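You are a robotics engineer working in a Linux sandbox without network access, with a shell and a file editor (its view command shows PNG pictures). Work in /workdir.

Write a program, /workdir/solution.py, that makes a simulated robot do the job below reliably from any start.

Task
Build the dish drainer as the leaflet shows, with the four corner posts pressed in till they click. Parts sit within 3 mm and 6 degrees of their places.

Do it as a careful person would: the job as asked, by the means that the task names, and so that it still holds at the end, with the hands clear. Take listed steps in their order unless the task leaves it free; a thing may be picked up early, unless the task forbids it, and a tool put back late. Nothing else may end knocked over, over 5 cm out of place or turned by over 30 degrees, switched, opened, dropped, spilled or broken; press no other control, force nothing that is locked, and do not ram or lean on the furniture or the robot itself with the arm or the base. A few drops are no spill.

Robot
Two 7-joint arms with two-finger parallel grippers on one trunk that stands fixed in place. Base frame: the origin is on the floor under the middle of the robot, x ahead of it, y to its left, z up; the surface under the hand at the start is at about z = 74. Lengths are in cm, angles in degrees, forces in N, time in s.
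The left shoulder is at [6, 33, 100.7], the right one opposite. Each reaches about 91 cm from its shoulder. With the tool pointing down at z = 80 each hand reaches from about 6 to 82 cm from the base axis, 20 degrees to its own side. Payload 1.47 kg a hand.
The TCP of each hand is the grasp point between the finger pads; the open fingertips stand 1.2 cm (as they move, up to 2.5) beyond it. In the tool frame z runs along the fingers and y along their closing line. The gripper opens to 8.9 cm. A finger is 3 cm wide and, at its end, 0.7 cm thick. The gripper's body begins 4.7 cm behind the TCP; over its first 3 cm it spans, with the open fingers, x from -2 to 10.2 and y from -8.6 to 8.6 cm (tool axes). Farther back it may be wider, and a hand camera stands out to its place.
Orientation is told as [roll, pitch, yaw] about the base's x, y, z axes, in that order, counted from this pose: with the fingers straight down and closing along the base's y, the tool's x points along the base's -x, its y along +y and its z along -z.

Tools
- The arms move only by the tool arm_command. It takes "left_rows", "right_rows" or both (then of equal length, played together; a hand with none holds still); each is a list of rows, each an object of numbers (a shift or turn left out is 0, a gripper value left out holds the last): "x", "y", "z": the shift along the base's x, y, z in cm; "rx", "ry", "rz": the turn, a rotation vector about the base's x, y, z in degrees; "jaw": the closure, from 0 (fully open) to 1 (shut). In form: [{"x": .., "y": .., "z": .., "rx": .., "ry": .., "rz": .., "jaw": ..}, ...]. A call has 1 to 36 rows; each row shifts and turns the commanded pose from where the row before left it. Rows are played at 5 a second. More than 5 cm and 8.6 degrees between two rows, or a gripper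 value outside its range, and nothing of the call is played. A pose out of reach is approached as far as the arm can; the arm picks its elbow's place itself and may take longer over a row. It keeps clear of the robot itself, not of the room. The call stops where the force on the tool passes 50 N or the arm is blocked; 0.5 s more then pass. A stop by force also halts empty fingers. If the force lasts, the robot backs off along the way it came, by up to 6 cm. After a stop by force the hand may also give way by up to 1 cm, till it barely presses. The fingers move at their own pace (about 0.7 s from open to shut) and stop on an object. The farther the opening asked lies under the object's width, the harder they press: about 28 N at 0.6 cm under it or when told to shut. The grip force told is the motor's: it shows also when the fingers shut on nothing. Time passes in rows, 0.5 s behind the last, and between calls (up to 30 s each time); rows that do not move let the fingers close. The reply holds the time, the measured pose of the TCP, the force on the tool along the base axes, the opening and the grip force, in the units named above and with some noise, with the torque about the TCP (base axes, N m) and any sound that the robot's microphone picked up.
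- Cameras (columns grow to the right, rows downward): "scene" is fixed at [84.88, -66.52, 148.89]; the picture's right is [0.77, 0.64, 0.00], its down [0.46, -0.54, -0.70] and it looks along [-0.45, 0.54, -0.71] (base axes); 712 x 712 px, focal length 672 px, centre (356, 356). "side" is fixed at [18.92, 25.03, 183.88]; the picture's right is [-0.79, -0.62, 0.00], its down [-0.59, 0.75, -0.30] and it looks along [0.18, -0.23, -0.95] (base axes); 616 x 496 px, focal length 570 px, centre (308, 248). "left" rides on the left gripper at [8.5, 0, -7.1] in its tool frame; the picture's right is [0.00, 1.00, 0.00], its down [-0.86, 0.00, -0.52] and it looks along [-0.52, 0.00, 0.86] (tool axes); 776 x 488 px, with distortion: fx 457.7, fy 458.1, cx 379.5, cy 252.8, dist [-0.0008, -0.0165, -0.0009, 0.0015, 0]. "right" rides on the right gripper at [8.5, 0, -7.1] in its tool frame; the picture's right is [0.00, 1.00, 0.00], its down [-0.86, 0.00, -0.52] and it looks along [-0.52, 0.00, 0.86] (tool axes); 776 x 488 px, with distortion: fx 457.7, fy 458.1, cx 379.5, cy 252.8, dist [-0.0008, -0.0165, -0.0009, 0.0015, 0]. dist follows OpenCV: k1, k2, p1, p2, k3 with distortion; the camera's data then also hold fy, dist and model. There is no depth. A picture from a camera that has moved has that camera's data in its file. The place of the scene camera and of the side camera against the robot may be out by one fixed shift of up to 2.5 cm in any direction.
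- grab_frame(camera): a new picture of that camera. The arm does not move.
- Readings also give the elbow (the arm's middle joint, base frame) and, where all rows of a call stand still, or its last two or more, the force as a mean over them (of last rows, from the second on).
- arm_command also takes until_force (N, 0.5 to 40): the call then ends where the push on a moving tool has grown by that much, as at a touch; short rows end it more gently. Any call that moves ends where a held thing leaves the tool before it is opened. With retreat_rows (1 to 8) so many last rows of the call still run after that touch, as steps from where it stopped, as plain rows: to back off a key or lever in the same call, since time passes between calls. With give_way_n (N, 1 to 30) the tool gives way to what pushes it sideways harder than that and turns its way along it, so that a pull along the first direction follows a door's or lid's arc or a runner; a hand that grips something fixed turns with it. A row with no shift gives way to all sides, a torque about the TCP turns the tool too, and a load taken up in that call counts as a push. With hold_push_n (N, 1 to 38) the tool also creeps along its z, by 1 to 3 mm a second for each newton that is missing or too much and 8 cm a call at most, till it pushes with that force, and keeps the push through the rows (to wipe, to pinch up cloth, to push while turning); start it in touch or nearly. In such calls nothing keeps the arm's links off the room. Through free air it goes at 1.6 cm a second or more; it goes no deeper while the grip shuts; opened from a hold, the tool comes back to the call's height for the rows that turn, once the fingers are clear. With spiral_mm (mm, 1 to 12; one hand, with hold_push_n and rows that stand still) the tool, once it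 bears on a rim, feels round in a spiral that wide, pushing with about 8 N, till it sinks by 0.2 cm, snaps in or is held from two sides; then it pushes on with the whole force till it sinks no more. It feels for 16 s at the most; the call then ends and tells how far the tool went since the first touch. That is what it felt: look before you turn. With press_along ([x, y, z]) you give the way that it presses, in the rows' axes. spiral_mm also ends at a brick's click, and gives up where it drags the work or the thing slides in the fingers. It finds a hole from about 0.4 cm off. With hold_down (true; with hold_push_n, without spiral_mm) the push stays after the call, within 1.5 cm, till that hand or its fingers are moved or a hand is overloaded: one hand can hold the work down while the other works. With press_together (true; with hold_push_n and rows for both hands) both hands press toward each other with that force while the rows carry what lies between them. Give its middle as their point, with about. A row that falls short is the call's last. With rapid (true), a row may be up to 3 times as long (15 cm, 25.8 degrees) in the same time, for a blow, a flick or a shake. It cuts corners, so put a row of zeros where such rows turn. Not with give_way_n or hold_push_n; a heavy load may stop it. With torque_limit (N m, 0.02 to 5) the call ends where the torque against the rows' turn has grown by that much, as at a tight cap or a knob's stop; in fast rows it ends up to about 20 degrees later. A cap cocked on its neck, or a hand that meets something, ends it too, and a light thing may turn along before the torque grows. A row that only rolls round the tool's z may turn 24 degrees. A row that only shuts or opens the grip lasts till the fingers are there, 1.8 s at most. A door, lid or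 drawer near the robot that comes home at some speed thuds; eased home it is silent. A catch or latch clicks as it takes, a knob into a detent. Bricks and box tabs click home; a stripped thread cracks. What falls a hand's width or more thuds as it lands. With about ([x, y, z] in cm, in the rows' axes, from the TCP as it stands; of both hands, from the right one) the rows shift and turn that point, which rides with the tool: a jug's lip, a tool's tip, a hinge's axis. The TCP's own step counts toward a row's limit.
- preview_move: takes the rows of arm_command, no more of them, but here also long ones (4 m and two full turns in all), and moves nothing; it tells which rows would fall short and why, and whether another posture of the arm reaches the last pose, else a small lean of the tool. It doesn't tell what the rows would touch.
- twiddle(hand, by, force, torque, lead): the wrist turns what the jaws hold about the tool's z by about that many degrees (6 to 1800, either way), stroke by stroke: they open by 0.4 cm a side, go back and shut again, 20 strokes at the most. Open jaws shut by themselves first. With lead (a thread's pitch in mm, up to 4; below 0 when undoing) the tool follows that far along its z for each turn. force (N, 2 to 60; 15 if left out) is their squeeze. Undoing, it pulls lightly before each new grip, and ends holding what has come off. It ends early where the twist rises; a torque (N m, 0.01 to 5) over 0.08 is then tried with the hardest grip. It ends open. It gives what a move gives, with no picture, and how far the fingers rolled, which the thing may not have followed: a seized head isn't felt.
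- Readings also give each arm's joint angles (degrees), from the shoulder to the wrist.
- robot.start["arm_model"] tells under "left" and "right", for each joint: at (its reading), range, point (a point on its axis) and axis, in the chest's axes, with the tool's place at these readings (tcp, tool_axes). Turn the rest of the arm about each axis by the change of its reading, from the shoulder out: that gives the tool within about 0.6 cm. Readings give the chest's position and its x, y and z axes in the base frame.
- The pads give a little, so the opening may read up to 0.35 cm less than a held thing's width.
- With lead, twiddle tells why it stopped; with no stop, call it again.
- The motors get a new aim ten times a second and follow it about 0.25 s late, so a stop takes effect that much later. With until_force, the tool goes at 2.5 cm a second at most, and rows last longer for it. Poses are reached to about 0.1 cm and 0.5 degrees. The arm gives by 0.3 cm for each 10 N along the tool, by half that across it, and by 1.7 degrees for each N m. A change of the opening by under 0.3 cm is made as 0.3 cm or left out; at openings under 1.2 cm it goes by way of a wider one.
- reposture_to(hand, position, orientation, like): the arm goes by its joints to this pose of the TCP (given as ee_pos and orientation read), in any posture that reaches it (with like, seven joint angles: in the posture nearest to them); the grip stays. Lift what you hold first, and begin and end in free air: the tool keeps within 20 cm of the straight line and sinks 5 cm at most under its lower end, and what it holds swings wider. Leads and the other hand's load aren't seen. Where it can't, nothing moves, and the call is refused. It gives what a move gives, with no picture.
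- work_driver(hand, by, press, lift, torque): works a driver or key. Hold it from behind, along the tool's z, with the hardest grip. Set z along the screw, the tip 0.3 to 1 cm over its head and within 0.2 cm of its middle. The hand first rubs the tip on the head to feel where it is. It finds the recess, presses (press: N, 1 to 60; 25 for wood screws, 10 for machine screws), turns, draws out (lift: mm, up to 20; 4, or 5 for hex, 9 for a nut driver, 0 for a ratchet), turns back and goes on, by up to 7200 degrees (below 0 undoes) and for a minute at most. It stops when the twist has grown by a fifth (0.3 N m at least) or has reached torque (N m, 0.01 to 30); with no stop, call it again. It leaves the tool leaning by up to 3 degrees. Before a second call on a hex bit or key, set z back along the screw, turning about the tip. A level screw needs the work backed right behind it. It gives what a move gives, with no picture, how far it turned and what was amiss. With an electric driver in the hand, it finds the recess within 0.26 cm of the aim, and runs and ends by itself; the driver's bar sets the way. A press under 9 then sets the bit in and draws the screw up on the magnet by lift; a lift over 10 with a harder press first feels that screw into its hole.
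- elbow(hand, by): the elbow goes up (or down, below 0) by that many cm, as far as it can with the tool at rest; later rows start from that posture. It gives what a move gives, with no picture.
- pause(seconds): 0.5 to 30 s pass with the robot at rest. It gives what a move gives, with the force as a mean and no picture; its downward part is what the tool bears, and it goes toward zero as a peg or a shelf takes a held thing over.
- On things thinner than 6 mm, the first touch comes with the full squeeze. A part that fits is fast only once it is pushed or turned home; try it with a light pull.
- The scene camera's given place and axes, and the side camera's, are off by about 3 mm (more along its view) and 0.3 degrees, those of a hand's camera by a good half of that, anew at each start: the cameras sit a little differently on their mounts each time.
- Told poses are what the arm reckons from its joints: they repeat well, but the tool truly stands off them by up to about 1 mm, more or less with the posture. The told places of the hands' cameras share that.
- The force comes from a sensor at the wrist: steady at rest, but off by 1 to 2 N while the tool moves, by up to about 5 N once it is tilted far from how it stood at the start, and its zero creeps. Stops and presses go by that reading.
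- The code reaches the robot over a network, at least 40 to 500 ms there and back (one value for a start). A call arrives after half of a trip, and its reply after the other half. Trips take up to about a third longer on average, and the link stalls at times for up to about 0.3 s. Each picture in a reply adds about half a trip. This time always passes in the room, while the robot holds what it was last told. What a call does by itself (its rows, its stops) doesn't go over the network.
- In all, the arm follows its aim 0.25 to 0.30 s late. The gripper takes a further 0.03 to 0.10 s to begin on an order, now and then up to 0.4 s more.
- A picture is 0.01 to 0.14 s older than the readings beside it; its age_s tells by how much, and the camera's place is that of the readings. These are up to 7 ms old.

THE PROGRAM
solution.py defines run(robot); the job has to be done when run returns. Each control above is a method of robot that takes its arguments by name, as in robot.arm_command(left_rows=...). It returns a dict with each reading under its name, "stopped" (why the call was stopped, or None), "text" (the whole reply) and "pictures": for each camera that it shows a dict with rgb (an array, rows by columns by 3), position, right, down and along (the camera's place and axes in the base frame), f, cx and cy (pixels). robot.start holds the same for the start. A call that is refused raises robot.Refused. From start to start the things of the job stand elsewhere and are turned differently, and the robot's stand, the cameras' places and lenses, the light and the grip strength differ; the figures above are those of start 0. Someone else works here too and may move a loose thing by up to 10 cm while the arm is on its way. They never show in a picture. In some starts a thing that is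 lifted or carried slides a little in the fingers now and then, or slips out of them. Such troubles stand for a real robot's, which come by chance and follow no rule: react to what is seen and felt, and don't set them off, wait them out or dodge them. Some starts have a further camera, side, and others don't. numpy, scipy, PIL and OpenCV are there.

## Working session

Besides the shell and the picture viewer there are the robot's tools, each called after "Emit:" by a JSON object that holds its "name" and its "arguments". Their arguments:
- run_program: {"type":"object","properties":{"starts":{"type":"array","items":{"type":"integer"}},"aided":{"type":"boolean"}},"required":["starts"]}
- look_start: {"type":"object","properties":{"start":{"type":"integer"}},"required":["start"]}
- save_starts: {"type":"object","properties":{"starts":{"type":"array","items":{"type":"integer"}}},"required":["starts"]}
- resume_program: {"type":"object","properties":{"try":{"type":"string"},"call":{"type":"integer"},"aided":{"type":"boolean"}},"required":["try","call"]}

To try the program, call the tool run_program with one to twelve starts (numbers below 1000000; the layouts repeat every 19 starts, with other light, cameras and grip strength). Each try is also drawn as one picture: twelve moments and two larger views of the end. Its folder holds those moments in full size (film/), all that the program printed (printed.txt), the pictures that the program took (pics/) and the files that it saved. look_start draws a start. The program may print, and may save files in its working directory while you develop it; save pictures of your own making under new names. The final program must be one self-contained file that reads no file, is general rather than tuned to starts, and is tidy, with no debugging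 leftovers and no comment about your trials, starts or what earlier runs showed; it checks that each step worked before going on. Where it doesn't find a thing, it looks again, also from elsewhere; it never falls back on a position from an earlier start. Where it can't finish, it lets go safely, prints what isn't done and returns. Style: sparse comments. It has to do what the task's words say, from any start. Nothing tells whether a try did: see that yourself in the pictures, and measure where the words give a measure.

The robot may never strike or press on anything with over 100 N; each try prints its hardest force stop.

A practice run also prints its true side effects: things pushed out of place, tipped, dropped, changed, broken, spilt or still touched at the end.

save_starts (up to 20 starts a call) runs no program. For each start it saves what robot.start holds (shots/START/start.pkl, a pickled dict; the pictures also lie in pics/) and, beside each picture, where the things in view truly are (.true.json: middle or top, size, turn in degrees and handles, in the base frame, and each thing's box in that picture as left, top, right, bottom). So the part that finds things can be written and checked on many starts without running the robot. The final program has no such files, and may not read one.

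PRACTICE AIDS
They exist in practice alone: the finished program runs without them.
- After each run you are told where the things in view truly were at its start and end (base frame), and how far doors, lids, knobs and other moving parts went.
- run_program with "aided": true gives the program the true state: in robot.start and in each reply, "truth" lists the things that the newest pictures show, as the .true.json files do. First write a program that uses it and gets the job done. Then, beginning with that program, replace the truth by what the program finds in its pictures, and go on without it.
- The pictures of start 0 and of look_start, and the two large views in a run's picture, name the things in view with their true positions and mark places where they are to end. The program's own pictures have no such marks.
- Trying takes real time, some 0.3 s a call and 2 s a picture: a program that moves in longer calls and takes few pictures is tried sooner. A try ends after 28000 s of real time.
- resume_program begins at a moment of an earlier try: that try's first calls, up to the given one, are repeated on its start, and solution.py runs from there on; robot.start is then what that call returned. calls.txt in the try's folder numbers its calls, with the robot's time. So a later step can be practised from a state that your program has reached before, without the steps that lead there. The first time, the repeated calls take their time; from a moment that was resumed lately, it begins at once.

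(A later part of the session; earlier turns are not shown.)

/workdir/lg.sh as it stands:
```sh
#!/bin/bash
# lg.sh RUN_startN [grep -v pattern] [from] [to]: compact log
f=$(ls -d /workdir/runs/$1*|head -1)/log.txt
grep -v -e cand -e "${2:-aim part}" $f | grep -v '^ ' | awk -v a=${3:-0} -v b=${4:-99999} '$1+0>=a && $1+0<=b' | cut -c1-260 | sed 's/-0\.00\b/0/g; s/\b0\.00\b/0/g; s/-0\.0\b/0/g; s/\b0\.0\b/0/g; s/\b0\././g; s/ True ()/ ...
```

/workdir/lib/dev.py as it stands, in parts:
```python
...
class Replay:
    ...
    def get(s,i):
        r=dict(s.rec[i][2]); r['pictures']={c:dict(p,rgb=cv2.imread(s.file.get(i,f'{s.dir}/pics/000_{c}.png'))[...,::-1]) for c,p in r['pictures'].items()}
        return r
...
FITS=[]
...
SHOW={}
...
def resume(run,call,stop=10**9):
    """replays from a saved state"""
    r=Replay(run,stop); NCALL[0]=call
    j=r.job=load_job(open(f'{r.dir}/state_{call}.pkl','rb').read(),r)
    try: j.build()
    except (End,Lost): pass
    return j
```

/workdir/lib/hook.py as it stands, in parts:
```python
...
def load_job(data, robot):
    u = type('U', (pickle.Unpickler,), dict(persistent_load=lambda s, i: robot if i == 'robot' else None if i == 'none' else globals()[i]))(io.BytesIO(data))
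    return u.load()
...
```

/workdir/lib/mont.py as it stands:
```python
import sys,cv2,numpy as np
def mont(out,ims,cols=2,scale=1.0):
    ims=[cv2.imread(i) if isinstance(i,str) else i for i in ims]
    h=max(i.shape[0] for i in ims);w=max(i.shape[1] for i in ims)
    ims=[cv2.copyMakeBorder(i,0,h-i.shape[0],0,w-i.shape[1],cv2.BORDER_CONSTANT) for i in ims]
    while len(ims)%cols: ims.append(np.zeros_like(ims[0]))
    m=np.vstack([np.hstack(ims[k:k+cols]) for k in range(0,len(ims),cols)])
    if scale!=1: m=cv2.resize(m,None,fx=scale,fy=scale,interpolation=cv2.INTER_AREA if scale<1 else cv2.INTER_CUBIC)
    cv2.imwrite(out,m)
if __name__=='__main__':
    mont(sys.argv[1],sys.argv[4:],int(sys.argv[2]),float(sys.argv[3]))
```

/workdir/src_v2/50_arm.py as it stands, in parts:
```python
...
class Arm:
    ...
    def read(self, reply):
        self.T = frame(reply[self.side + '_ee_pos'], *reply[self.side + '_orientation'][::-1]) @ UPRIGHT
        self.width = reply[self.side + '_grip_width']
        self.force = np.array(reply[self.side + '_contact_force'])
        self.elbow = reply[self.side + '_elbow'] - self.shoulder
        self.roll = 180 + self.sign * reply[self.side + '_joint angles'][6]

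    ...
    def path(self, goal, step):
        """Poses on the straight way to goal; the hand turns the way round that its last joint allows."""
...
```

```bash
cd /workdir && cat >> lib/dev.py <<'E'
def calls(run,a,b):
    r=Replay(run)
    for i in range(a,min(b+1,len(r.rec))):
        n,k,rep,c=r.rec[i]
        side='left' if 'left_rows' in k or k.get('hand')=='left' else 'right'
        rows=k.get(side+'_rows') or []
        tot=np.array([[x.get(q,0) for q in('x','y','z','rx','ry','rz')] for x in rows]).sum(0) if rows else ''
        if n=='grab_frame': print(c,'look',r.file.get(i,'').split('/')[-1]); continue
        print(c,side[0],n[:5],{q:w for q,w in k.items() if 'rows' not in q} or '',len(rows),'jaw %.2f'%rows[0]['jaw'] if rows and 'jaw' in rows[0] else ' '.join('%.1f'%t for t in tot),rep[side+'_ee_pos'],rep[side+'_contact_force'],rep[side+'_grip_width'],(rep['stopped'] or '')[:90],rep.get('heard',''))
E
python - <<'E'
import sys; sys.path.insert(0,'lib')
from dev import *
import dev
calls('011_start8',340,383)
SHOW.update({343:{},345:{},354:{}})
j=resume('011_start8',334,355)
print([c for c,_ in FITS])
ims=[f[1][0] for f in FITS]
idx={c:[i for i,f in enumerate(FITS) if f[0]==c] for c in SHOW}
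mont('v/a.png',[ims[idx[343][0]],ims[idx[345][0]],ims[idx[345][1]],ims[idx[354][0]]],2)
E
```

```text
340 r arm_c  1 jaw 1.00 [63.84, -33.62, 77.88] [0.1, -0.2, -0.6] 1.8  
341 r arm_c  3 0.0 0.0 3.0 0.0 0.0 0.0 [63.85, -33.66, 80.89] [0.1, -0.4, -1.1] 1.8  
342 r arm_c  16 -6.6 38.6 8.7 -0.2 -0.2 83.3 [57.26, 4.95, 89.58] [0.3, -0.4, -1.2] 1.8  
343 look 382_right.png
344 r arm_c  2 0.1 -0.1 -3.5 -0.0 0.5 0.4 [57.33, 4.87, 86.06] [-0.1, -0.3, -0.7] 1.8  
345 look 384_right.png
346 r arm_c  11 -0.4 4.7 14.6 5.4 1.9 43.8 [56.94, 9.58, 100.67] [0.2, -0.4, -1.4] 1.8  
347 look 386_right.png
348 r arm_c  19 10.8 -3.1 1.0 12.3 -5.9 -99.5 [67.74, 6.44, 101.72] [0.1, -0.3, -1.2] 1.8  
349 look 388_right.png
350 r arm_c  19 -1.7 -11.1 -1.1 -0.2 14.2 -99.7 [66.11, -4.6, 100.59] [-0.1, -0.2, -1.2] 1.8  
351 look 391_right.png
352 r arm_c  25 -7.7 9.4 -16.2 2.2 8.8 157.4 [58.43, 4.92, 84.88] [-0.1, -1.7, 6.3] 1.8  
353 r arm_c  1 -1.2 0.1 1.3 0.2 0.0 -1.3 [57.14, 4.97, 85.56] [2.7, -0.1, -2.1] 1.8  
354 look 394_right.png
355 r arm_c  1 -0.5 0.2 0.0 0.0 0.0 0.0 [56.66, 5.08, 85.63] [3.0, -0.7, -1.1] 1.8  
356 r arm_c {'until_force': 6} 10 0.0 0.0 -2.5 0.0 0.0 0.0 [56.69, 5.16, 84.89] [2.7, -0.8, -0.1] 1.8 stopped in row 6 (right hand): the force on the tool changed by as much as was asked; the  
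357 r arm_c {'hold_push_n': 8, 'spiral_mm': 3, 'press_along': [0, 0, -1]} 2 0.0 0.0 0.0 0.0 0.0 0.0 [56.54, 5.32, 84.09] [0.6, -1.3, 1.1] 1.8 stopped in row 2 (right hand): it sank and bears again, or is held from two sides; the com 
358 r arm_c  1 jaw 0.71 [56.53, 5.32, 84.08] [0.1, -0.4, -0.4] 2.61  
359 r arm_c  4 0.0 0.0 6.0 0.0 0.0 0.0 [56.49, 5.34, 90.1] [0.2, -0.4, -0.5] 2.61  
360 look 400_right.png
361 r arm_c  1 jaw 0.61 [56.5, 5.33, 90.06] [0.2, -0.4, -0.6] 3.51  
362 r arm_c  18 3.0 -44.2 -6.9 20.3 -24.4 -78.0 [59.5, -38.89, 83.21] [0.2, -0.1, -0.2] 3.51  
363 look 403_right.png
364 r arm_c  1 0.0 0.0 -2.5 0.0 0.0 0.0 [59.53, -38.9, 80.71] [0.1, 0.1, -0.4] 3.51  
365 r arm_c {'until_force': 6} 3 0.0 0.0 -2.5 0.0 0.0 0.0 [59.53, -38.91, 78.25] [0.3, -0.1, -0.4] 3.51  
366 r arm_c  1 jaw 1.00 [59.5, -38.9, 78.2] [0.2, -0.2, -0.4] 1.8  
367 r arm_c  3 0.0 0.0 3.0 0.0 0.0 0.0 [59.47, -38.97, 81.18] [0.2, -0.2, -1.0] 1.8  
368 r arm_c  20 13.1 38.2 8.8 3.8 3.6 80.8 [72.59, -0.67, 90.03] [-0.2, -0.9, -1.2] 1.8  
369 look 410_right.png
370 r arm_c  2 -1.0 -0.8 -3.5 -0.2 -0.1 -2.7 [71.57, -1.47, 86.52] [0.1, -0.7, -1.0] 1.8  
371 look 412_right.png
372 r arm_c  13 -14.8 11.3 13.9 -19.8 -5.3 48.6 [56.86, 9.78, 100.41] [-0.2, -0.6, -1.3] 1.8  
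373 look 414_right.png
374 r arm_c  19 10.6 -3.3 1.2 12.6 -5.5 -99.1 [67.52, 6.44, 101.61] [0.0, -0.1, -1.2] 1.8  
375 look 416_right.png
376 r arm_c  19 -1.5 -11.1 -1.2 -0.4 14.2 -100.0 [65.97, -4.58, 100.46] [0.0, -0.5, -1.1] 1.8  
377 look 418_right.png
378 r arm_c  27 5.5 3.1 -13.9 22.0 -25.7 147.5 [71.43, -1.71, 86.48] [0.0, -0.6, -1.2] 1.8  
379 r arm_c  1 0.1 0.3 0.0 0.0 0.0 0.0 [71.51, -1.33, 86.49] [0.0, -0.9, -1.5] 1.8  
380 r arm_c {'until_force': 6} 12 0.0 0.0 -3.0 0.0 0.0 0.0 [71.56, -1.46, 84.51] [0.1, -1.8, -0.7] 1.8 stopped in row 11 (right hand): the force on the tool changed by as much as was asked; the 
381 r arm_c  1 jaw 0.71 [71.49, -1.31, 84.51] [0.0, -0.8, -0.6] 2.55  
382 r arm_c  4 0.0 0.0 6.0 0.0 0.0 0.0 [71.48, -1.31, 90.45] [0.0, -0.8, -0.9] 2.55  
383 look 425_right.png
334 == rail right 0.00 <0.00 0.00 2.81|180.0 0.0 -0.0> <0.00 -8.20 7.32|0.0 0.0 0.0> direct
337 pre rail (0.83 148) moved <0.04 -0.03 -0.00|0.0 -0.0 -0.1> local <-0.01 -7.39 1.00|-0.0 -0.0 0.0>
340  grip 1.80 (0.10 -0.20 -0.60) <-0.00 -0.04 -0.07|0.2 -0.1 -0.1>
343  aim part (0.80 73) base (0.58 99) (-0.00 -0.09) wide 0.81 2 <0.07 -0.01 0.00|-0.0 -0.0 -0.1>
345  aim again 0.26 <64.98 4.70 74.15|0.0 0.0 -92.8>
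351 fixture base <65.37 4.74 74.00|0.0 0.0 -91.6> 0.74
354  aim again 0.58 <64.83 4.56 74.00|-0.0 0.0 -94.1>
354  SLID (0.38 73) base (0.17 74) (-0.28 -0.04) wide 0.80 2 <0.12 0.01 0.03|-0.0 3.7 0.2>
[343, 343, 345, 345, 354, 354, 354]
```

View /workdir/v/a.png

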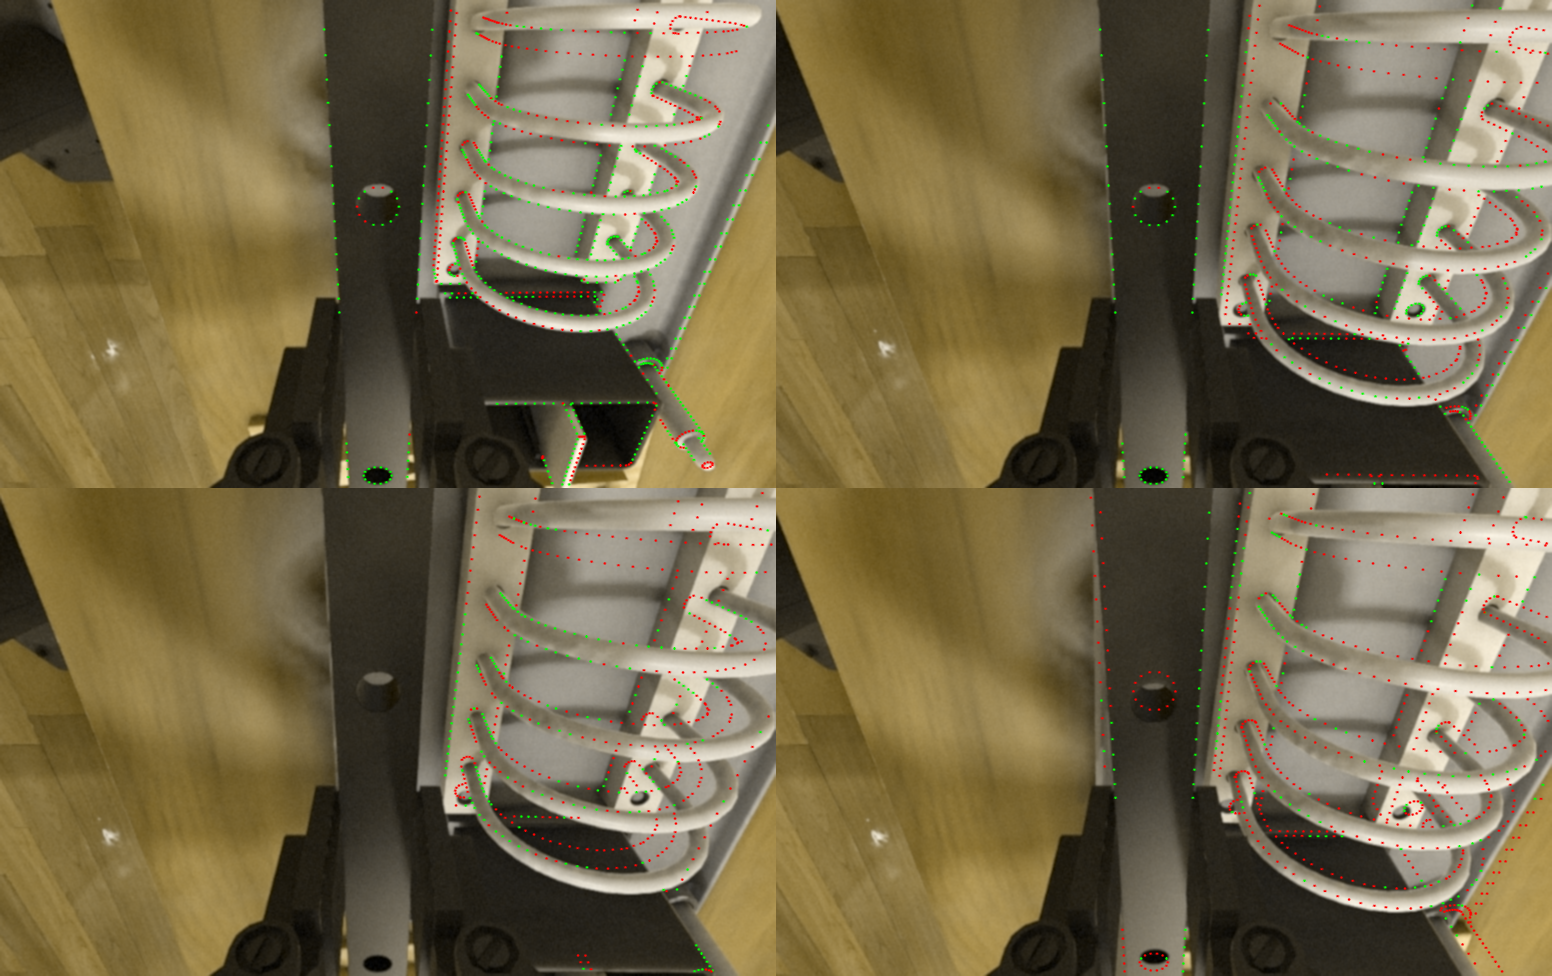

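```bash
cd /workdir && python - <<'E'
import sys; sys.path.insert(0,'lib')
from dev import *
for run in('011_start8','011_start3'):
    d=glob.glob('runs/'+run+'*')[0]
    print([(c,'%.0e'%abs(np.linalg.det(load_job(open(f'{d}/state_{c}.pkl','rb').read(),None).base.local)-1)) for c in sorted(int(f.split('_')[-1][:-4]) for f in glob.glob(d+'/state_*'))][:22])
calls('011_start16',14,30)
r=Replay('011_start16')
for i in range(17,26):
    rep=r.rec[i][2]
    if 'left_elbow' in rep: print(i,rep['left_elbow'],rep['left_joint angles'],rep['left_orientation'])
E
./lg.sh 011_start9 zzz | cut -c1-1300
```

```text
[(30, '2e-14'), (48, '6e-13'), (66, '2e-11'), (100, '1e-08'), (134, '8e-06'), (167, '6e-03'), (193, '4e-14'), (210, '1e-12'), (226, '3e-11'), (249, '7e-10'), (265, '2e-08'), (282, '5e-07'), (300, '1e-05'), (317, '4e-04'), (334, '1e-02'), (360, '1e-14'), (383, '8e-15'), (441, '2e-13'), (497, '1e-15'), (562, '1e-15'), (621, '3e-14'), (667, '3e-14')]
[(27, '7e-16'), (45, '2e-14'), (62, '2e-14'), (83, '5e-13'), (100, '1e-11'), (127, '3e-09'), (158, '2e-06'), (177, '6e-05'), (212, '5e-02')]
14 r elbow {'hand': 'right', 'by': 8} 0  [38.63, -51.53, 100.38] [0.1, -0.2, -0.2] 8.88  
15 r elbow {'hand': 'right', 'by': 8} 0  [38.62, -51.55, 100.4] [0.2, 0.2, 0.2] 8.88  
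16 r arm_c  20 2.3 -12.9 2.6 7.0 2.3 116.0 [40.98, -64.44, 102.91] [0.4, -0.2, -0.2] 8.88  
17 l arm_c  24 -12.8 -49.8 -9.8 -7.8 0.6 -147.9 [39.96, -12.23, 93.12] [0.0, 0.1, 0.4] 8.88  
18 look 025_left.png
19 l arm_c  19 5.8 1.3 0.7 -13.5 -2.0 99.5 [45.83, -11.0, 93.88] [-0.4, 0.4, 0.6] 8.88  
20 look 027_left.png
21 l arm_c  19 2.0 5.7 -0.7 3.8 13.0 99.8 [47.77, -5.3, 93.09] [0.1, 0.0, 0.3] 8.88  
22 look 030_left.png
23 l arm_c  14 -4.8 38.7 7.2 0.1 -0.1 34.7 [42.92, 33.4, 100.27] [-0.1, 0.2, 0.2] 8.88  
24 look 032_left.png
25 l arm_c  19 3.7 -9.8 1.2 4.7 -12.8 -99.6 [46.53, 24.61, 101.21] [0.3, 0.4, 0.1] 8.88 stopped in row 18 (left hand): the arm was blocked (forearm on something outside); the com 
17 [18.01, 23.2, 126.1] [31.5, 21.7, 23.2, 96.7, -3.9, 63.4, -92.9] [-0.2, 4.9, 32.1]
19 [15.18, 24.3, 127.61] [39.9, 15.1, 8.6, 107.5, -3.3, 42.7, 1.9] [0.0, 14.8, 131.9]
21 [16.11, 21.5, 126.21] [51.9, 20.9, -8.9, 96.0, -1.9, 64.0, 96.7] [-0.2, 5.0, -127.8]
23 [1.0, 38.81, 129.5] [31.8, -23.4, -25.4, 131.6, -15.8, 70.7, 100.7] [0.2, 5.1, -92.9]
25 [1.9, 42.31, 128.71] [49.9, -27.8, -33.1, 135.5, -20.6, 55.3, 20.6] [0.6, 14.3, 172.6]
 fixture base <65.20 -4.58 74.00|0 0 -89.9> .81; lens <-.13 -.04 .17|.1 .1 .1> <65.35 -4.64 74.00|0 0 -90.0> (.88 1888); fixture tray <62.73 -36.45 74.00|0 0 2.1> .81; loose holder <76.09 -37.86 75.00|0 0 97.4> .72; lens <-.06 .10 .24|0 -.1 .1> <65.29 -4.72 74.00|0 0 -90.2> (.87 1821); fixture rack <64.31 25.50 74.00|0 0 .6> .81; loose runner <51.50 25.19 75.00|0 0 117.0> .77; loose runner <82.86 29.64 74.00|0 0 87.8> .77; fixture leaflet <85.91 -8.10 74.00|0 0 .8> .95;
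29 == runner left 0 <0 0 2.81|180.0 0 180.0> <-3.20 -4.00 .72|0 0 0> direct; pre runner (.88 191) moved <-.02 .02 .06|1.1 .2 0> local <51.49 25.17 75.06|1.1 .2 117.0>; grip 1.99 (-.20 .20 .30) <-.06 -.03 .04|-.1 .1 .3>; aim part (.78 121) base (.79 160) (-.05 .01) wide .79 2 <-.02 .05 0|0 0 .1>; aim part (.82 121) base (.86 54) (.02 .02) wide .82 2 <-.02 .05 0|0 0 .1>; down 0 miss (.03 .06) short .07 (-.60 -.90 .50) True; check runner .87 190 <-.02 .01 0|0 0 .1>;
47 == runner left 10.49 <8.44 .79 3.71|-160.0 -30.0 -180.0> <-3.00 -3.00 1.00|0 0 90.0> VIA; pre runner (.95 184) moved <.04 -.15 .06|-5.9 .2 -.1> local <83.00 29.67 74.06|-5.9 .2 87.7>; grip 2.20 (.50 -.10 1.90) <-.04 -.11 -.06|-.2 -.1 -.2>;
59 TROUBLE stopped in row 9 (left hand): the held thing left the tool; the commanded pose is now the measured one <64.20 32.24 88.55|-158.8 -30.0 -90.5> 0; found runner .38 <42.26 36.88 74.94|124.9 .8 90.5>; found runner .49 <67.42 -17.31 74.85|9.0 1.9 -1.7>; found runner .49 <67.42 -17.31 74.85|9.0 1.9 -1.7>; found runner .49 <67.42 -17.31 74.85|9.0 1.9 -1.7>; found runner .49 <67.42 -17.31 74.85|9.0 1.9 -1.7>;
96 == runner right .96 <-3.03 0 3.06|180.0 -12.0 0> <-3.20 4.00 .72|0 0 0> direct; pre runner (.33 182) moved <-.36 -.12 -.08|-10.3 -1.7 1.9> local <67.06 -17.41 74.76|-1.3 0 -.1>;
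101 TROUBLE the runner is no longer where it was <64.53 -17.77 84.97|-171.0 -9.9 -3.4> 3.67; found runner .61 <61.37 -3.91 74.72|0 0 90.0>;
110 == runner right .44 <-.39 0 3.06|180.0 -12.0 0> <-3.20 4.00 .72|0 0 0> direct; pre runner (.64 210) moved <.02 -.02 0|0 0 0> local <61.39 -3.89 74.72|0 0 90.0>; grip 1.99 (.10 -.30 .90) <-.05 -.04 .03|-.3 0 .1>; aim part (.69 110) base (.80 97) (.09 .01) wide .74 2 <-.01 .01 0|0 0 0>; aim part (.73 110) base (.81 51) (-.02 -.02) wide .78 2 <-.01 .01 0|0 0 .1>; down 0 miss (-.07 -.03) short .69 (-.30 -.50 .90) True; spiral .60 (.09 -.34 -.09) (.50 -.50 8.00); SLID (.39 108) base (.82 49) (.02 -.01) wide .76 2 <.06 .01 .09|0 5.8 .1>; aim part (.76 114) base (.82 39) (0 .04) wide .76 2 <0 0 0|0 0 0>; down 1 miss (-.04 .04) short .73 (.60 -.60 1.00) True; spiral .68 (.02 -.28 -.05) (.50 0 8.10); SLID (.32 115) base (.80 40) (.01 -.01) wide .77 2 <.09 0 .01|0 5.4 .1>; aim part (.76 121) base (.87 38) (-.02 .01) wide .76 2 <0 0 0|0 0 0>; down 2 miss (-.07 .04) short .74 (-.10 -.30 1.20) True; spiral .69 (.10 -.21 -.05) (1.70 .70 7.60); SLID (.36 122) base (.79 40) (.02 .02) wide .77 2 <.08 0 .01|0 5.4 0>; aim part (.78 130) base (.80 44) (-.02 0) wide .78 2 <0 0 0|0 0 0>; down 3 miss (-.06 .05) short .71 (0 -.10 1.40) True; spiral .67 (0 -.29 -.04) (0 -1.00 8.10);
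150 TROUBLE the runner would not go in <69.24 -1.54 78.76|179.9 4.8 89.5> 1.99; Traceback (most recent call last):; the runner cannot be set down;; real 411.77 cpu 82.46;
```

View /workdir/runs/011_start16/film.png

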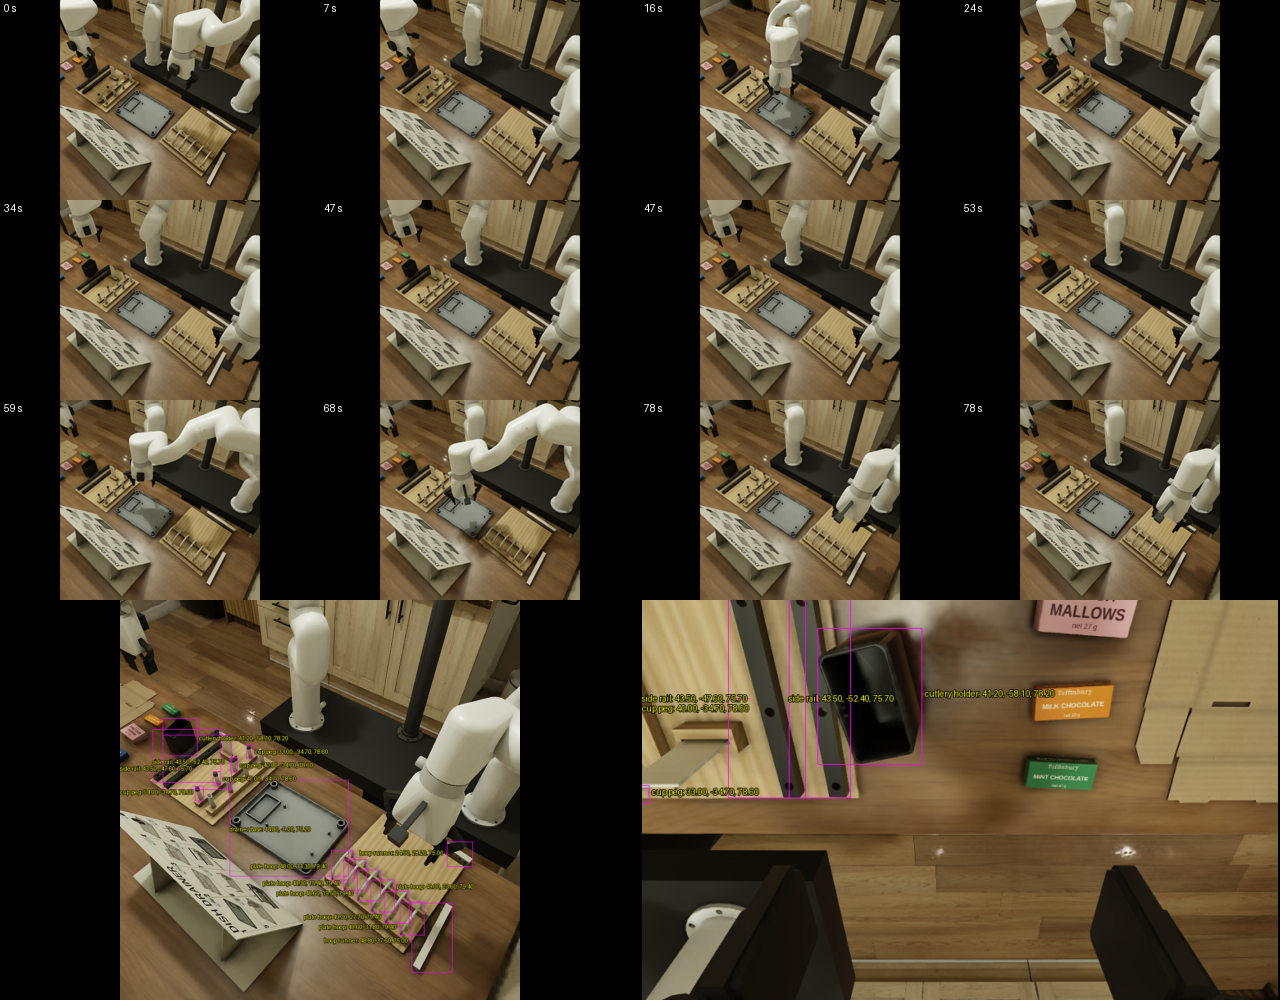

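```bash
cd /workdir && python - <<'E'
import sys; sys.path.insert(0,'lib')
from dev import *
calls('011_start9',48,66)
r=Replay('011_start9')
f=[r.file[i] for i in sorted(r.file) if 48<=i<=72]
print(f)
mont('v/a.png',f[:6],3,.66)
E
grep -n -e TROUBLE -e "==" runs/010_start7/log.txt | cut -c1-120 | head -12; grep -n -e TROUBLE -e "==" runs/010_start5/log.txt | cut -c1-120 | head -4
```

```text
48 l arm_c  1 jaw 0.58 [61.33, -1.29, 83.61] [0.2, 0.2, -0.3] 3.64  
49 l arm_c  12 15.0 30.0 3.5 0.2 0.3 57.7 [76.31, 28.81, 87.06] [-0.1, 0.1, 0.1] 3.64  
50 look 065_left.png
51 l arm_c  16 6.1 9.3 -2.3 -20.5 -33.6 -50.9 [82.42, 38.08, 84.7] [-0.1, -0.3, -0.5] 3.64  
52 look 068_left.png
53 l arm_c  2 -1.2 0.0 -4.7 -0.4 -5.7 -0.2 [81.26, 38.16, 80.12] [-0.1, 0.0, 0.5] 3.64  
54 l arm_c {'until_force': 6} 2 0.8 0.1 -1.8 0.0 0.0 0.0 [82.01, 38.14, 78.31] [-0.2, -0.3, 0.3] 3.64  
55 l arm_c {'until_force': 3} 9 0.4 0.1 -0.9 0.0 0.0 0.0 [82.4, 38.28, 77.57] [-0.4, -0.3, 0.8] 3.64 stopped in row 9 (left hand): the force on the tool changed by as much as was asked; the c 
56 l arm_c  1 -0.1 0.0 0.1 0.0 0.0 0.0 [82.26, 38.25, 77.57] [-0.1, -0.2, 0.7] 3.64  
57 l arm_c  1 jaw 1.00 [82.25, 38.24, 77.71] [0.5, -0.1, 1.9] 2.2  
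58 l arm_c  3 0.0 0.0 3.0 0.0 0.0 0.0 [82.19, 38.25, 80.57] [-0.2, -0.2, -0.8] 2.13  
59 l arm_c  12 -21.6 -7.3 2.2 0.2 5.8 3.0 [64.2, 32.24, 88.55] [0.1, -0.4, -0.1] 0.0 stopped in row 9 (left hand): the held thing left the tool; the commanded pose is now the  
60 l arm_c  2 -1.2 -0.2 3.8 0.0 0.0 0.0 [62.95, 32.02, 92.33] [0.2, -0.2, 0.0] 0.0  
61 l arm_c  1 jaw 0.00 [62.98, 31.99, 92.36] [0.0, -0.3, 0.1] 8.89  
62 l arm_c  12 0.0 -14.2 3.6 28.2 16.4 -23.7 [62.98, 17.88, 95.93] [0.1, -0.1, -0.1] 8.89  
63 look 081_left.png
64 l arm_c  19 4.4 5.5 0.8 -9.2 -9.8 99.1 [67.48, 23.38, 96.74] [0.0, 0.4, 0.1] 8.89  
65 look 083_left.png
66 l arm_c  19 -2.6 6.6 -0.8 -5.1 12.5 99.7 [64.91, 29.93, 95.96] [0.0, 0.3, 0.1] 8.89  
['/workdir/runs/011_start9/pics/065_left.png', '/workdir/runs/011_start9/pics/068_left.png', '/workdir/runs/011_start9/pics/081_left.png', '/workdir/runs/011_start9/pics/083_left.png', '/workdir/runs/011_start9/pics/086_left.png', '/workdir/runs/011_start9/pics/090_left.png', '/workdir/runs/011_start9/pics/092_left.png']
33:28 == runner left 0.09 <0.00 0.00 2.81|180.0 0.0 180.0> <-3.20 -4.00 0.72|0.0 0.0 0.0> direct
40:45 == runner left 3.29 <-4.89 0.00 3.46|180.0 -12.0 180.0> <-3.20 4.00 0.72|0.0 0.0 0.0> direct
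47:62 == hoop left 0.00 <0.00 0.00 9.51|180.0 0.0 -90.0> <-9.45 0.00 0.72|0.0 0.0 0.0> direct
54:78 == hoop left 0.00 <0.00 0.00 9.51|180.0 0.0 -90.0> <-6.95 0.00 0.72|0.0 0.0 0.0> direct
61:93 == hoop left 0.00 <0.00 0.00 9.51|180.0 0.0 -90.0> <-4.45 0.00 0.72|0.0 0.0 0.0> direct
68:108 == hoop left 0.00 <0.00 0.00 9.51|180.0 0.0 -90.0> <-1.95 0.00 0.72|0.0 0.0 0.0> direct
75:123 == hoop left 0.00 <0.00 0.00 9.51|180.0 0.0 -90.0> <0.55 0.00 0.72|0.0 0.0 0.0> direct
82:139 == hoop left 0.00 <0.00 0.00 9.51|180.0 0.0 -90.0> <3.05 0.00 0.72|0.0 0.0 0.0> direct
85:147 TROUBLE stopped in row 12 (left hand): the held thing left the tool; the commanded pose is now the measured one <
33:34 == runner left 0.86 <-0.39 0.00 3.06|180.0 -12.0 -0.0> <-3.20 -4.00 0.72|0.0 0.0 0.0> direct
36:43 TROUBLE the lift was stopped <62.18 32.94 80.13|-179.1 -12.1 98.4> 0.00
```

View /workdir/v/a.png

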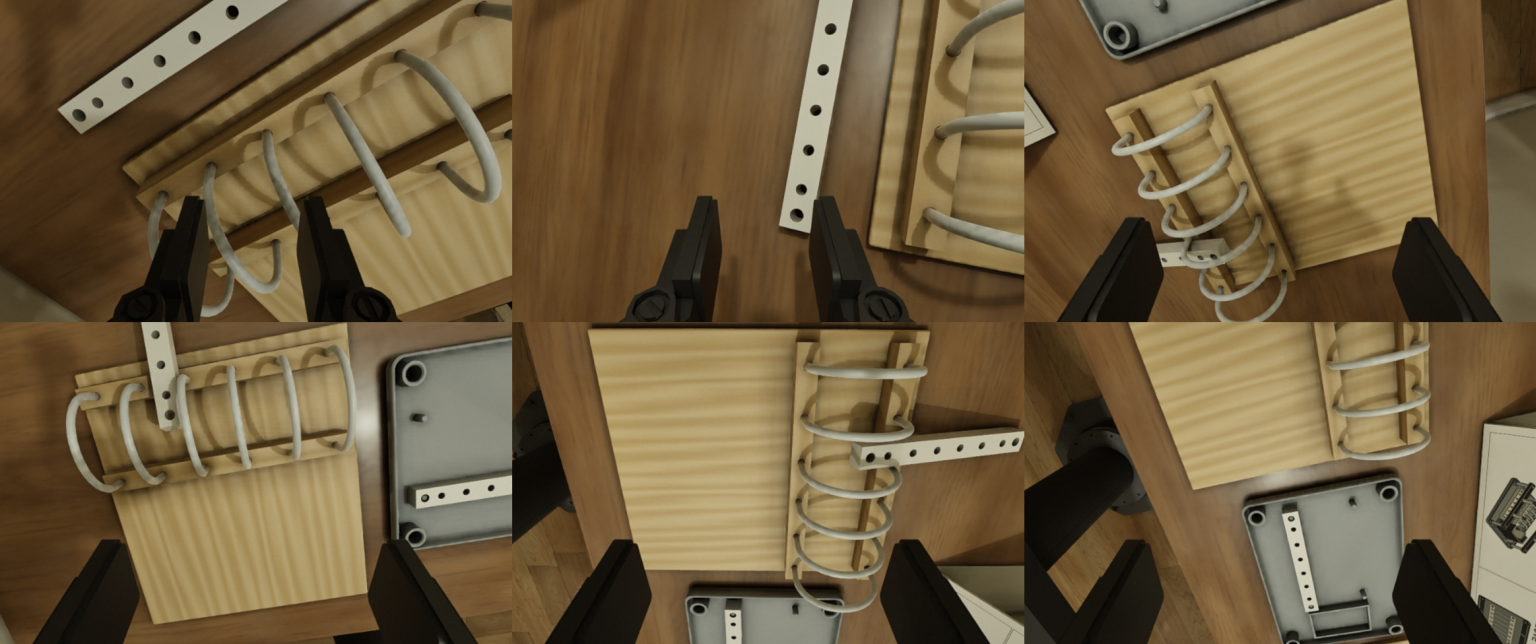

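```bash
cd /workdir && python - <<'E'
import sys; sys.path.insert(0,'lib')
from dev import *
calls('010_start7',139,149)
r=Replay('010_start7'); print(r.rec[147][1]); print(r.rec[147][2]['text'][:900])
calls('010_start5',36,44)
r=Replay('010_start5'); print(r.rec[43][2]['text'][:700])
E
cat runs/010_start7/printed.txt | tail -5; ls runs/010_start7
```

```text
139 look 163_left.png
140 l arm_c  1 jaw 0.74 [56.66, 7.42, 90.26] [0.3, -0.2, -0.2] 2.28  
141 l arm_c  14 6.6 41.0 -0.6 0.4 -0.1 -14.2 [63.35, 48.42, 89.6] [0.2, -0.3, -0.1] 2.28  
142 look 167_left.png
143 l arm_c  1 -0.1 0.0 -0.9 0.0 0.0 0.0 [63.22, 48.39, 88.75] [0.2, -0.1, 0.0] 2.28  
144 l arm_c {'until_force': 6} 4 0.0 0.0 -4.0 0.0 0.0 0.0 [63.23, 48.41, 84.65] [0.4, -0.1, -0.3] 2.28  
145 l arm_c  1 jaw 1.00 [63.23, 48.41, 84.67] [0.2, -0.3, -0.2] 0.59  
146 l arm_c  3 0.0 0.0 3.0 0.0 0.0 0.0 [63.26, 48.43, 87.73] [0.0, -0.1, -0.5] 0.59  
147 l arm_c  16 -6.5 -43.6 2.1 0.0 0.0 14.0 [58.49, 16.29, 93.41] [0.2, 0.2, -0.3] 0.0 stopped in row 12 (left hand): the held thing left the tool; the commanded pose is now the 
148 l arm_c  2 0.0 0.0 4.0 0.0 0.0 0.0 [58.47, 16.27, 97.38] [0.1, -0.1, -0.3] 0.0  
149 l arm_c  1 jaw 0.00 [58.48, 16.26, 97.4] [0.2, -0.1, -0.4] 8.88  
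{'left_rows': [{'x': 0.0, 'y': 0.0, 'z': 2.836827529207845, 'rx': 0.0, 'ry': 0.0, 'rz': 0.0}, {'x': 0.0, 'y': 0.0, 'z': 2.836827529207845, 'rx': 0.0, 'ry': 0.0, 'rz': 0.0}, {'x': 0.0, 'y': 0.0, 'z': 0.0, 'rx': 0.0, 'ry': 0.0, 'rz': 0.0}, {'x': -0.5892521158398409, 'y': -3.9624607657042716, 'z': 0.0, 'rx': 5.406243192051523e-05, 'ry': 0.0009159445337600396, 'rz': 1.269829305475741}, {'x': -0.5892521158398409, 'y': -3.9624607657042716, 'z': 0.0, 'rx': 6.435879287696228e-05, 'ry': 0.0008668857378721747, 'rz': 1.2698293394347298}, {'x': -0.5892521158398409, 'y': -3.9624607657042716, 'z': 0.0, 'rx': 7.465515508733654e-05, 'ry': 0.0008178269407308511, 'rz': 1.2698293714148645}, {'x': -0.5892521158398409, 'y': -3.9624607657042716, 'z': 0.0, 'rx': 8.495151857630417e-05, 'ry': 0.000768768142607792, 'rz': 1.2698294014161347}, {'x': -0.5892521158398409, 'y': -3.962460765704268, 'z': 0.0, 'rx': 9.524788332766434e-05, 'ry': 0.000719709343579458, 'rz': 1.2698294294386272}, {'x': -0.589252115839848, 'y': -3.962460765704268, 'z': 0.0, 'rx': 0.0001055442493256076, 'ry': 0.0006706505437223835, 'rz': 1.2698294554822067}, {'x': -0.5892521158398409, 'y': -3.962460765704275, 'z': 0.0, 'rx': 0.00011584061655377908, 'ry': 0.0006215917431129003, 'rz': 1.269829479547058}, {'x': -0.5892521158398409, 'y': -3.9624607657042716, 'z': 0.0, 'rx': 0.00012613698499638982, 'ry': 0.0005725329418275626, 'rz': 1.269829501633024}, {'x': -0.5892521158398409, 'y': -3.962460765704268, 'z': 0.0, 'rx': 0.00013643335463735216, 'ry': 0.0005234741399427218, 'rz': 1.269829521740132}, {'x': -0.5892521158398409, 'y': -3.9624607657042716, 'z': 0.0, 'rx': 0.0001467297254604942, 'ry': 0.00047441533753494786, 'rz': 1.2698295398684563}, {'x': -0.5892521158398409, 'y': -3.9624607657042707, 'z': 0.0, 'rx': 0.0001570260974499034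, 'ry': 0.00042535653468055173, 'rz': 1.269829556017922}, {'x': 0.0, 'y': 0.0, 'z': 0.0, 'rx': 0.0, 'ry': 0.0, 'rz': 0.0}, {'x': -0.018226725761742557, 'y': -0.01293157725302052, 'z': -3.57365505841569, 'rx': 1.8030188101830148e-13, 'ry': -5.802764000491522e-12, 'rz': -4.112033464005694e-15}]}
time: 263.8
left_ee_pos: [58.49, 16.29, 93.41]
left_orientation: [-0.1, 0.0, 177.6]
left_contact_force: [0.2, 0.2, -0.3]
left_moment: [-0.03, 0.03, 0.01]
left_grip_width: 0.0
left_grip_force: 22.2
left_joint angles: [27.1, 17.2, -10.7, 100.7, 3.5, 62.4, 12.9]
left_elbow: [18.6, 27.68, 127.18]
right_ee_pos: [50.86, -47.06, 102.97]
right_orientation: [-0.3, 0.0, -179.7]
right_contact_force: [0.3, -0.3, -0.2]
right_moment: [0.04, 0.04, 0.02]
right_grip_width: 8.88
right_grip_force: 0.1
right_joint angles: [21.8, -2.1, -38.7, 108.4, -1.0, 73.3, -16.9]
right_elbow: [10.01, -34.9, 130.09]
left joints allow a turn about the tool's z of: [190.0, -170.0]
chest position: [-0.0, -0.01, 100.69]
chest axes: [[1.0, -0.0001, 0.0], [0.0001, 1.0, 0.0], [0.0, 0.0, 1.0]]
stopped in row 12 (left hand): the held thing left the tool; the commanded pose is now the measured one
36 l arm_c  22 22.6 5.8 -14.4 10.8 10.5 129.2 [64.26, 34.86, 86.69] [-0.1, 0.1, -0.3] 3.7  
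37 look 048_left.png
38 l arm_c  14 -2.2 -1.9 -2.6 12.4 -5.8 64.2 [62.11, 32.99, 84.08] [-0.1, -0.1, -0.5] 3.7  
39 look 051_left.png
40 l arm_c  2 0.1 0.0 -4.4 -0.0 1.9 0.2 [62.22, 32.96, 79.65] [-0.5, -0.1, -0.7] 3.7  
41 l arm_c {'until_force': 6} 3 0.0 0.0 -2.5 0.0 0.0 0.0 [62.22, 32.99, 77.13] [-0.1, 0.0, -0.5] 3.7  
42 l arm_c  1 jaw 1.00 [62.22, 32.99, 77.15] [0.0, -0.2, -0.4] 2.01  
43 l arm_c  3 0.0 0.0 3.0 0.0 0.0 0.0 [62.18, 32.94, 80.13] [-0.1, -0.3, -0.7] 0.0 stopped in row 3 (left hand): the held thing left the tool; the commanded pose is now the  
44 l arm_c  3 0.1 0.0 4.0 0.0 0.0 0.0 [62.27, 32.95, 84.12] [-0.1, -0.2, -0.7] 0.0  
time: 110.1
left_ee_pos: [62.18, 32.94, 80.13]
left_orientation: [-0.9, 12.1, -81.6]
left_contact_force: [-0.1, -0.3, -0.7]
left_moment: [0.07, -0.01, -0.02]
left_grip_width: 0.0
left_grip_force: 20.2
left_joint angles: [38.4, 39.3, -40.5, 101.7, 16.3, 51.2, 91.9]
left_elbow: [25.09, 22.2, 120.9]
right_ee_pos: [48.34, -53.44, 102.93]
right_orientation: [0.1, 0.1, 179.9]
right_contact_force: [-0.1, 0.0, -0.2]
right_moment: [0.0, -0.01, -0.01]
right_grip_width: 8.88
right_grip_force: 0.2
right_joint angles: [6.7, -2.1, -31.9, 108.7, -1.3, 72.9, -24.7]
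right_elbow: [9.7, -35.39, 130.11]
left joints allow a turn about the tool's z of: [300.0, -100.0]
chest position: [-0.0, 0.0, 100.69]
chest axe
    return _choose(s, *a, **k)
  File "solution.py", line 1219, in choose
    raise Lost(f'no {slots[0].kind} can be gripped and brought to its place')
<run_path>.Lost: no hoop can be gripped and brought to its place

calls.txt
film
film.png
log.txt
pics
printed.txt
rec.pkl
solution.py
state_108.pkl
state_123.pkl
state_139.pkl
state_162.pkl
state_28.pkl
state_45.pkl
state_62.pkl
state_78.pkl
state_93.pkl
```

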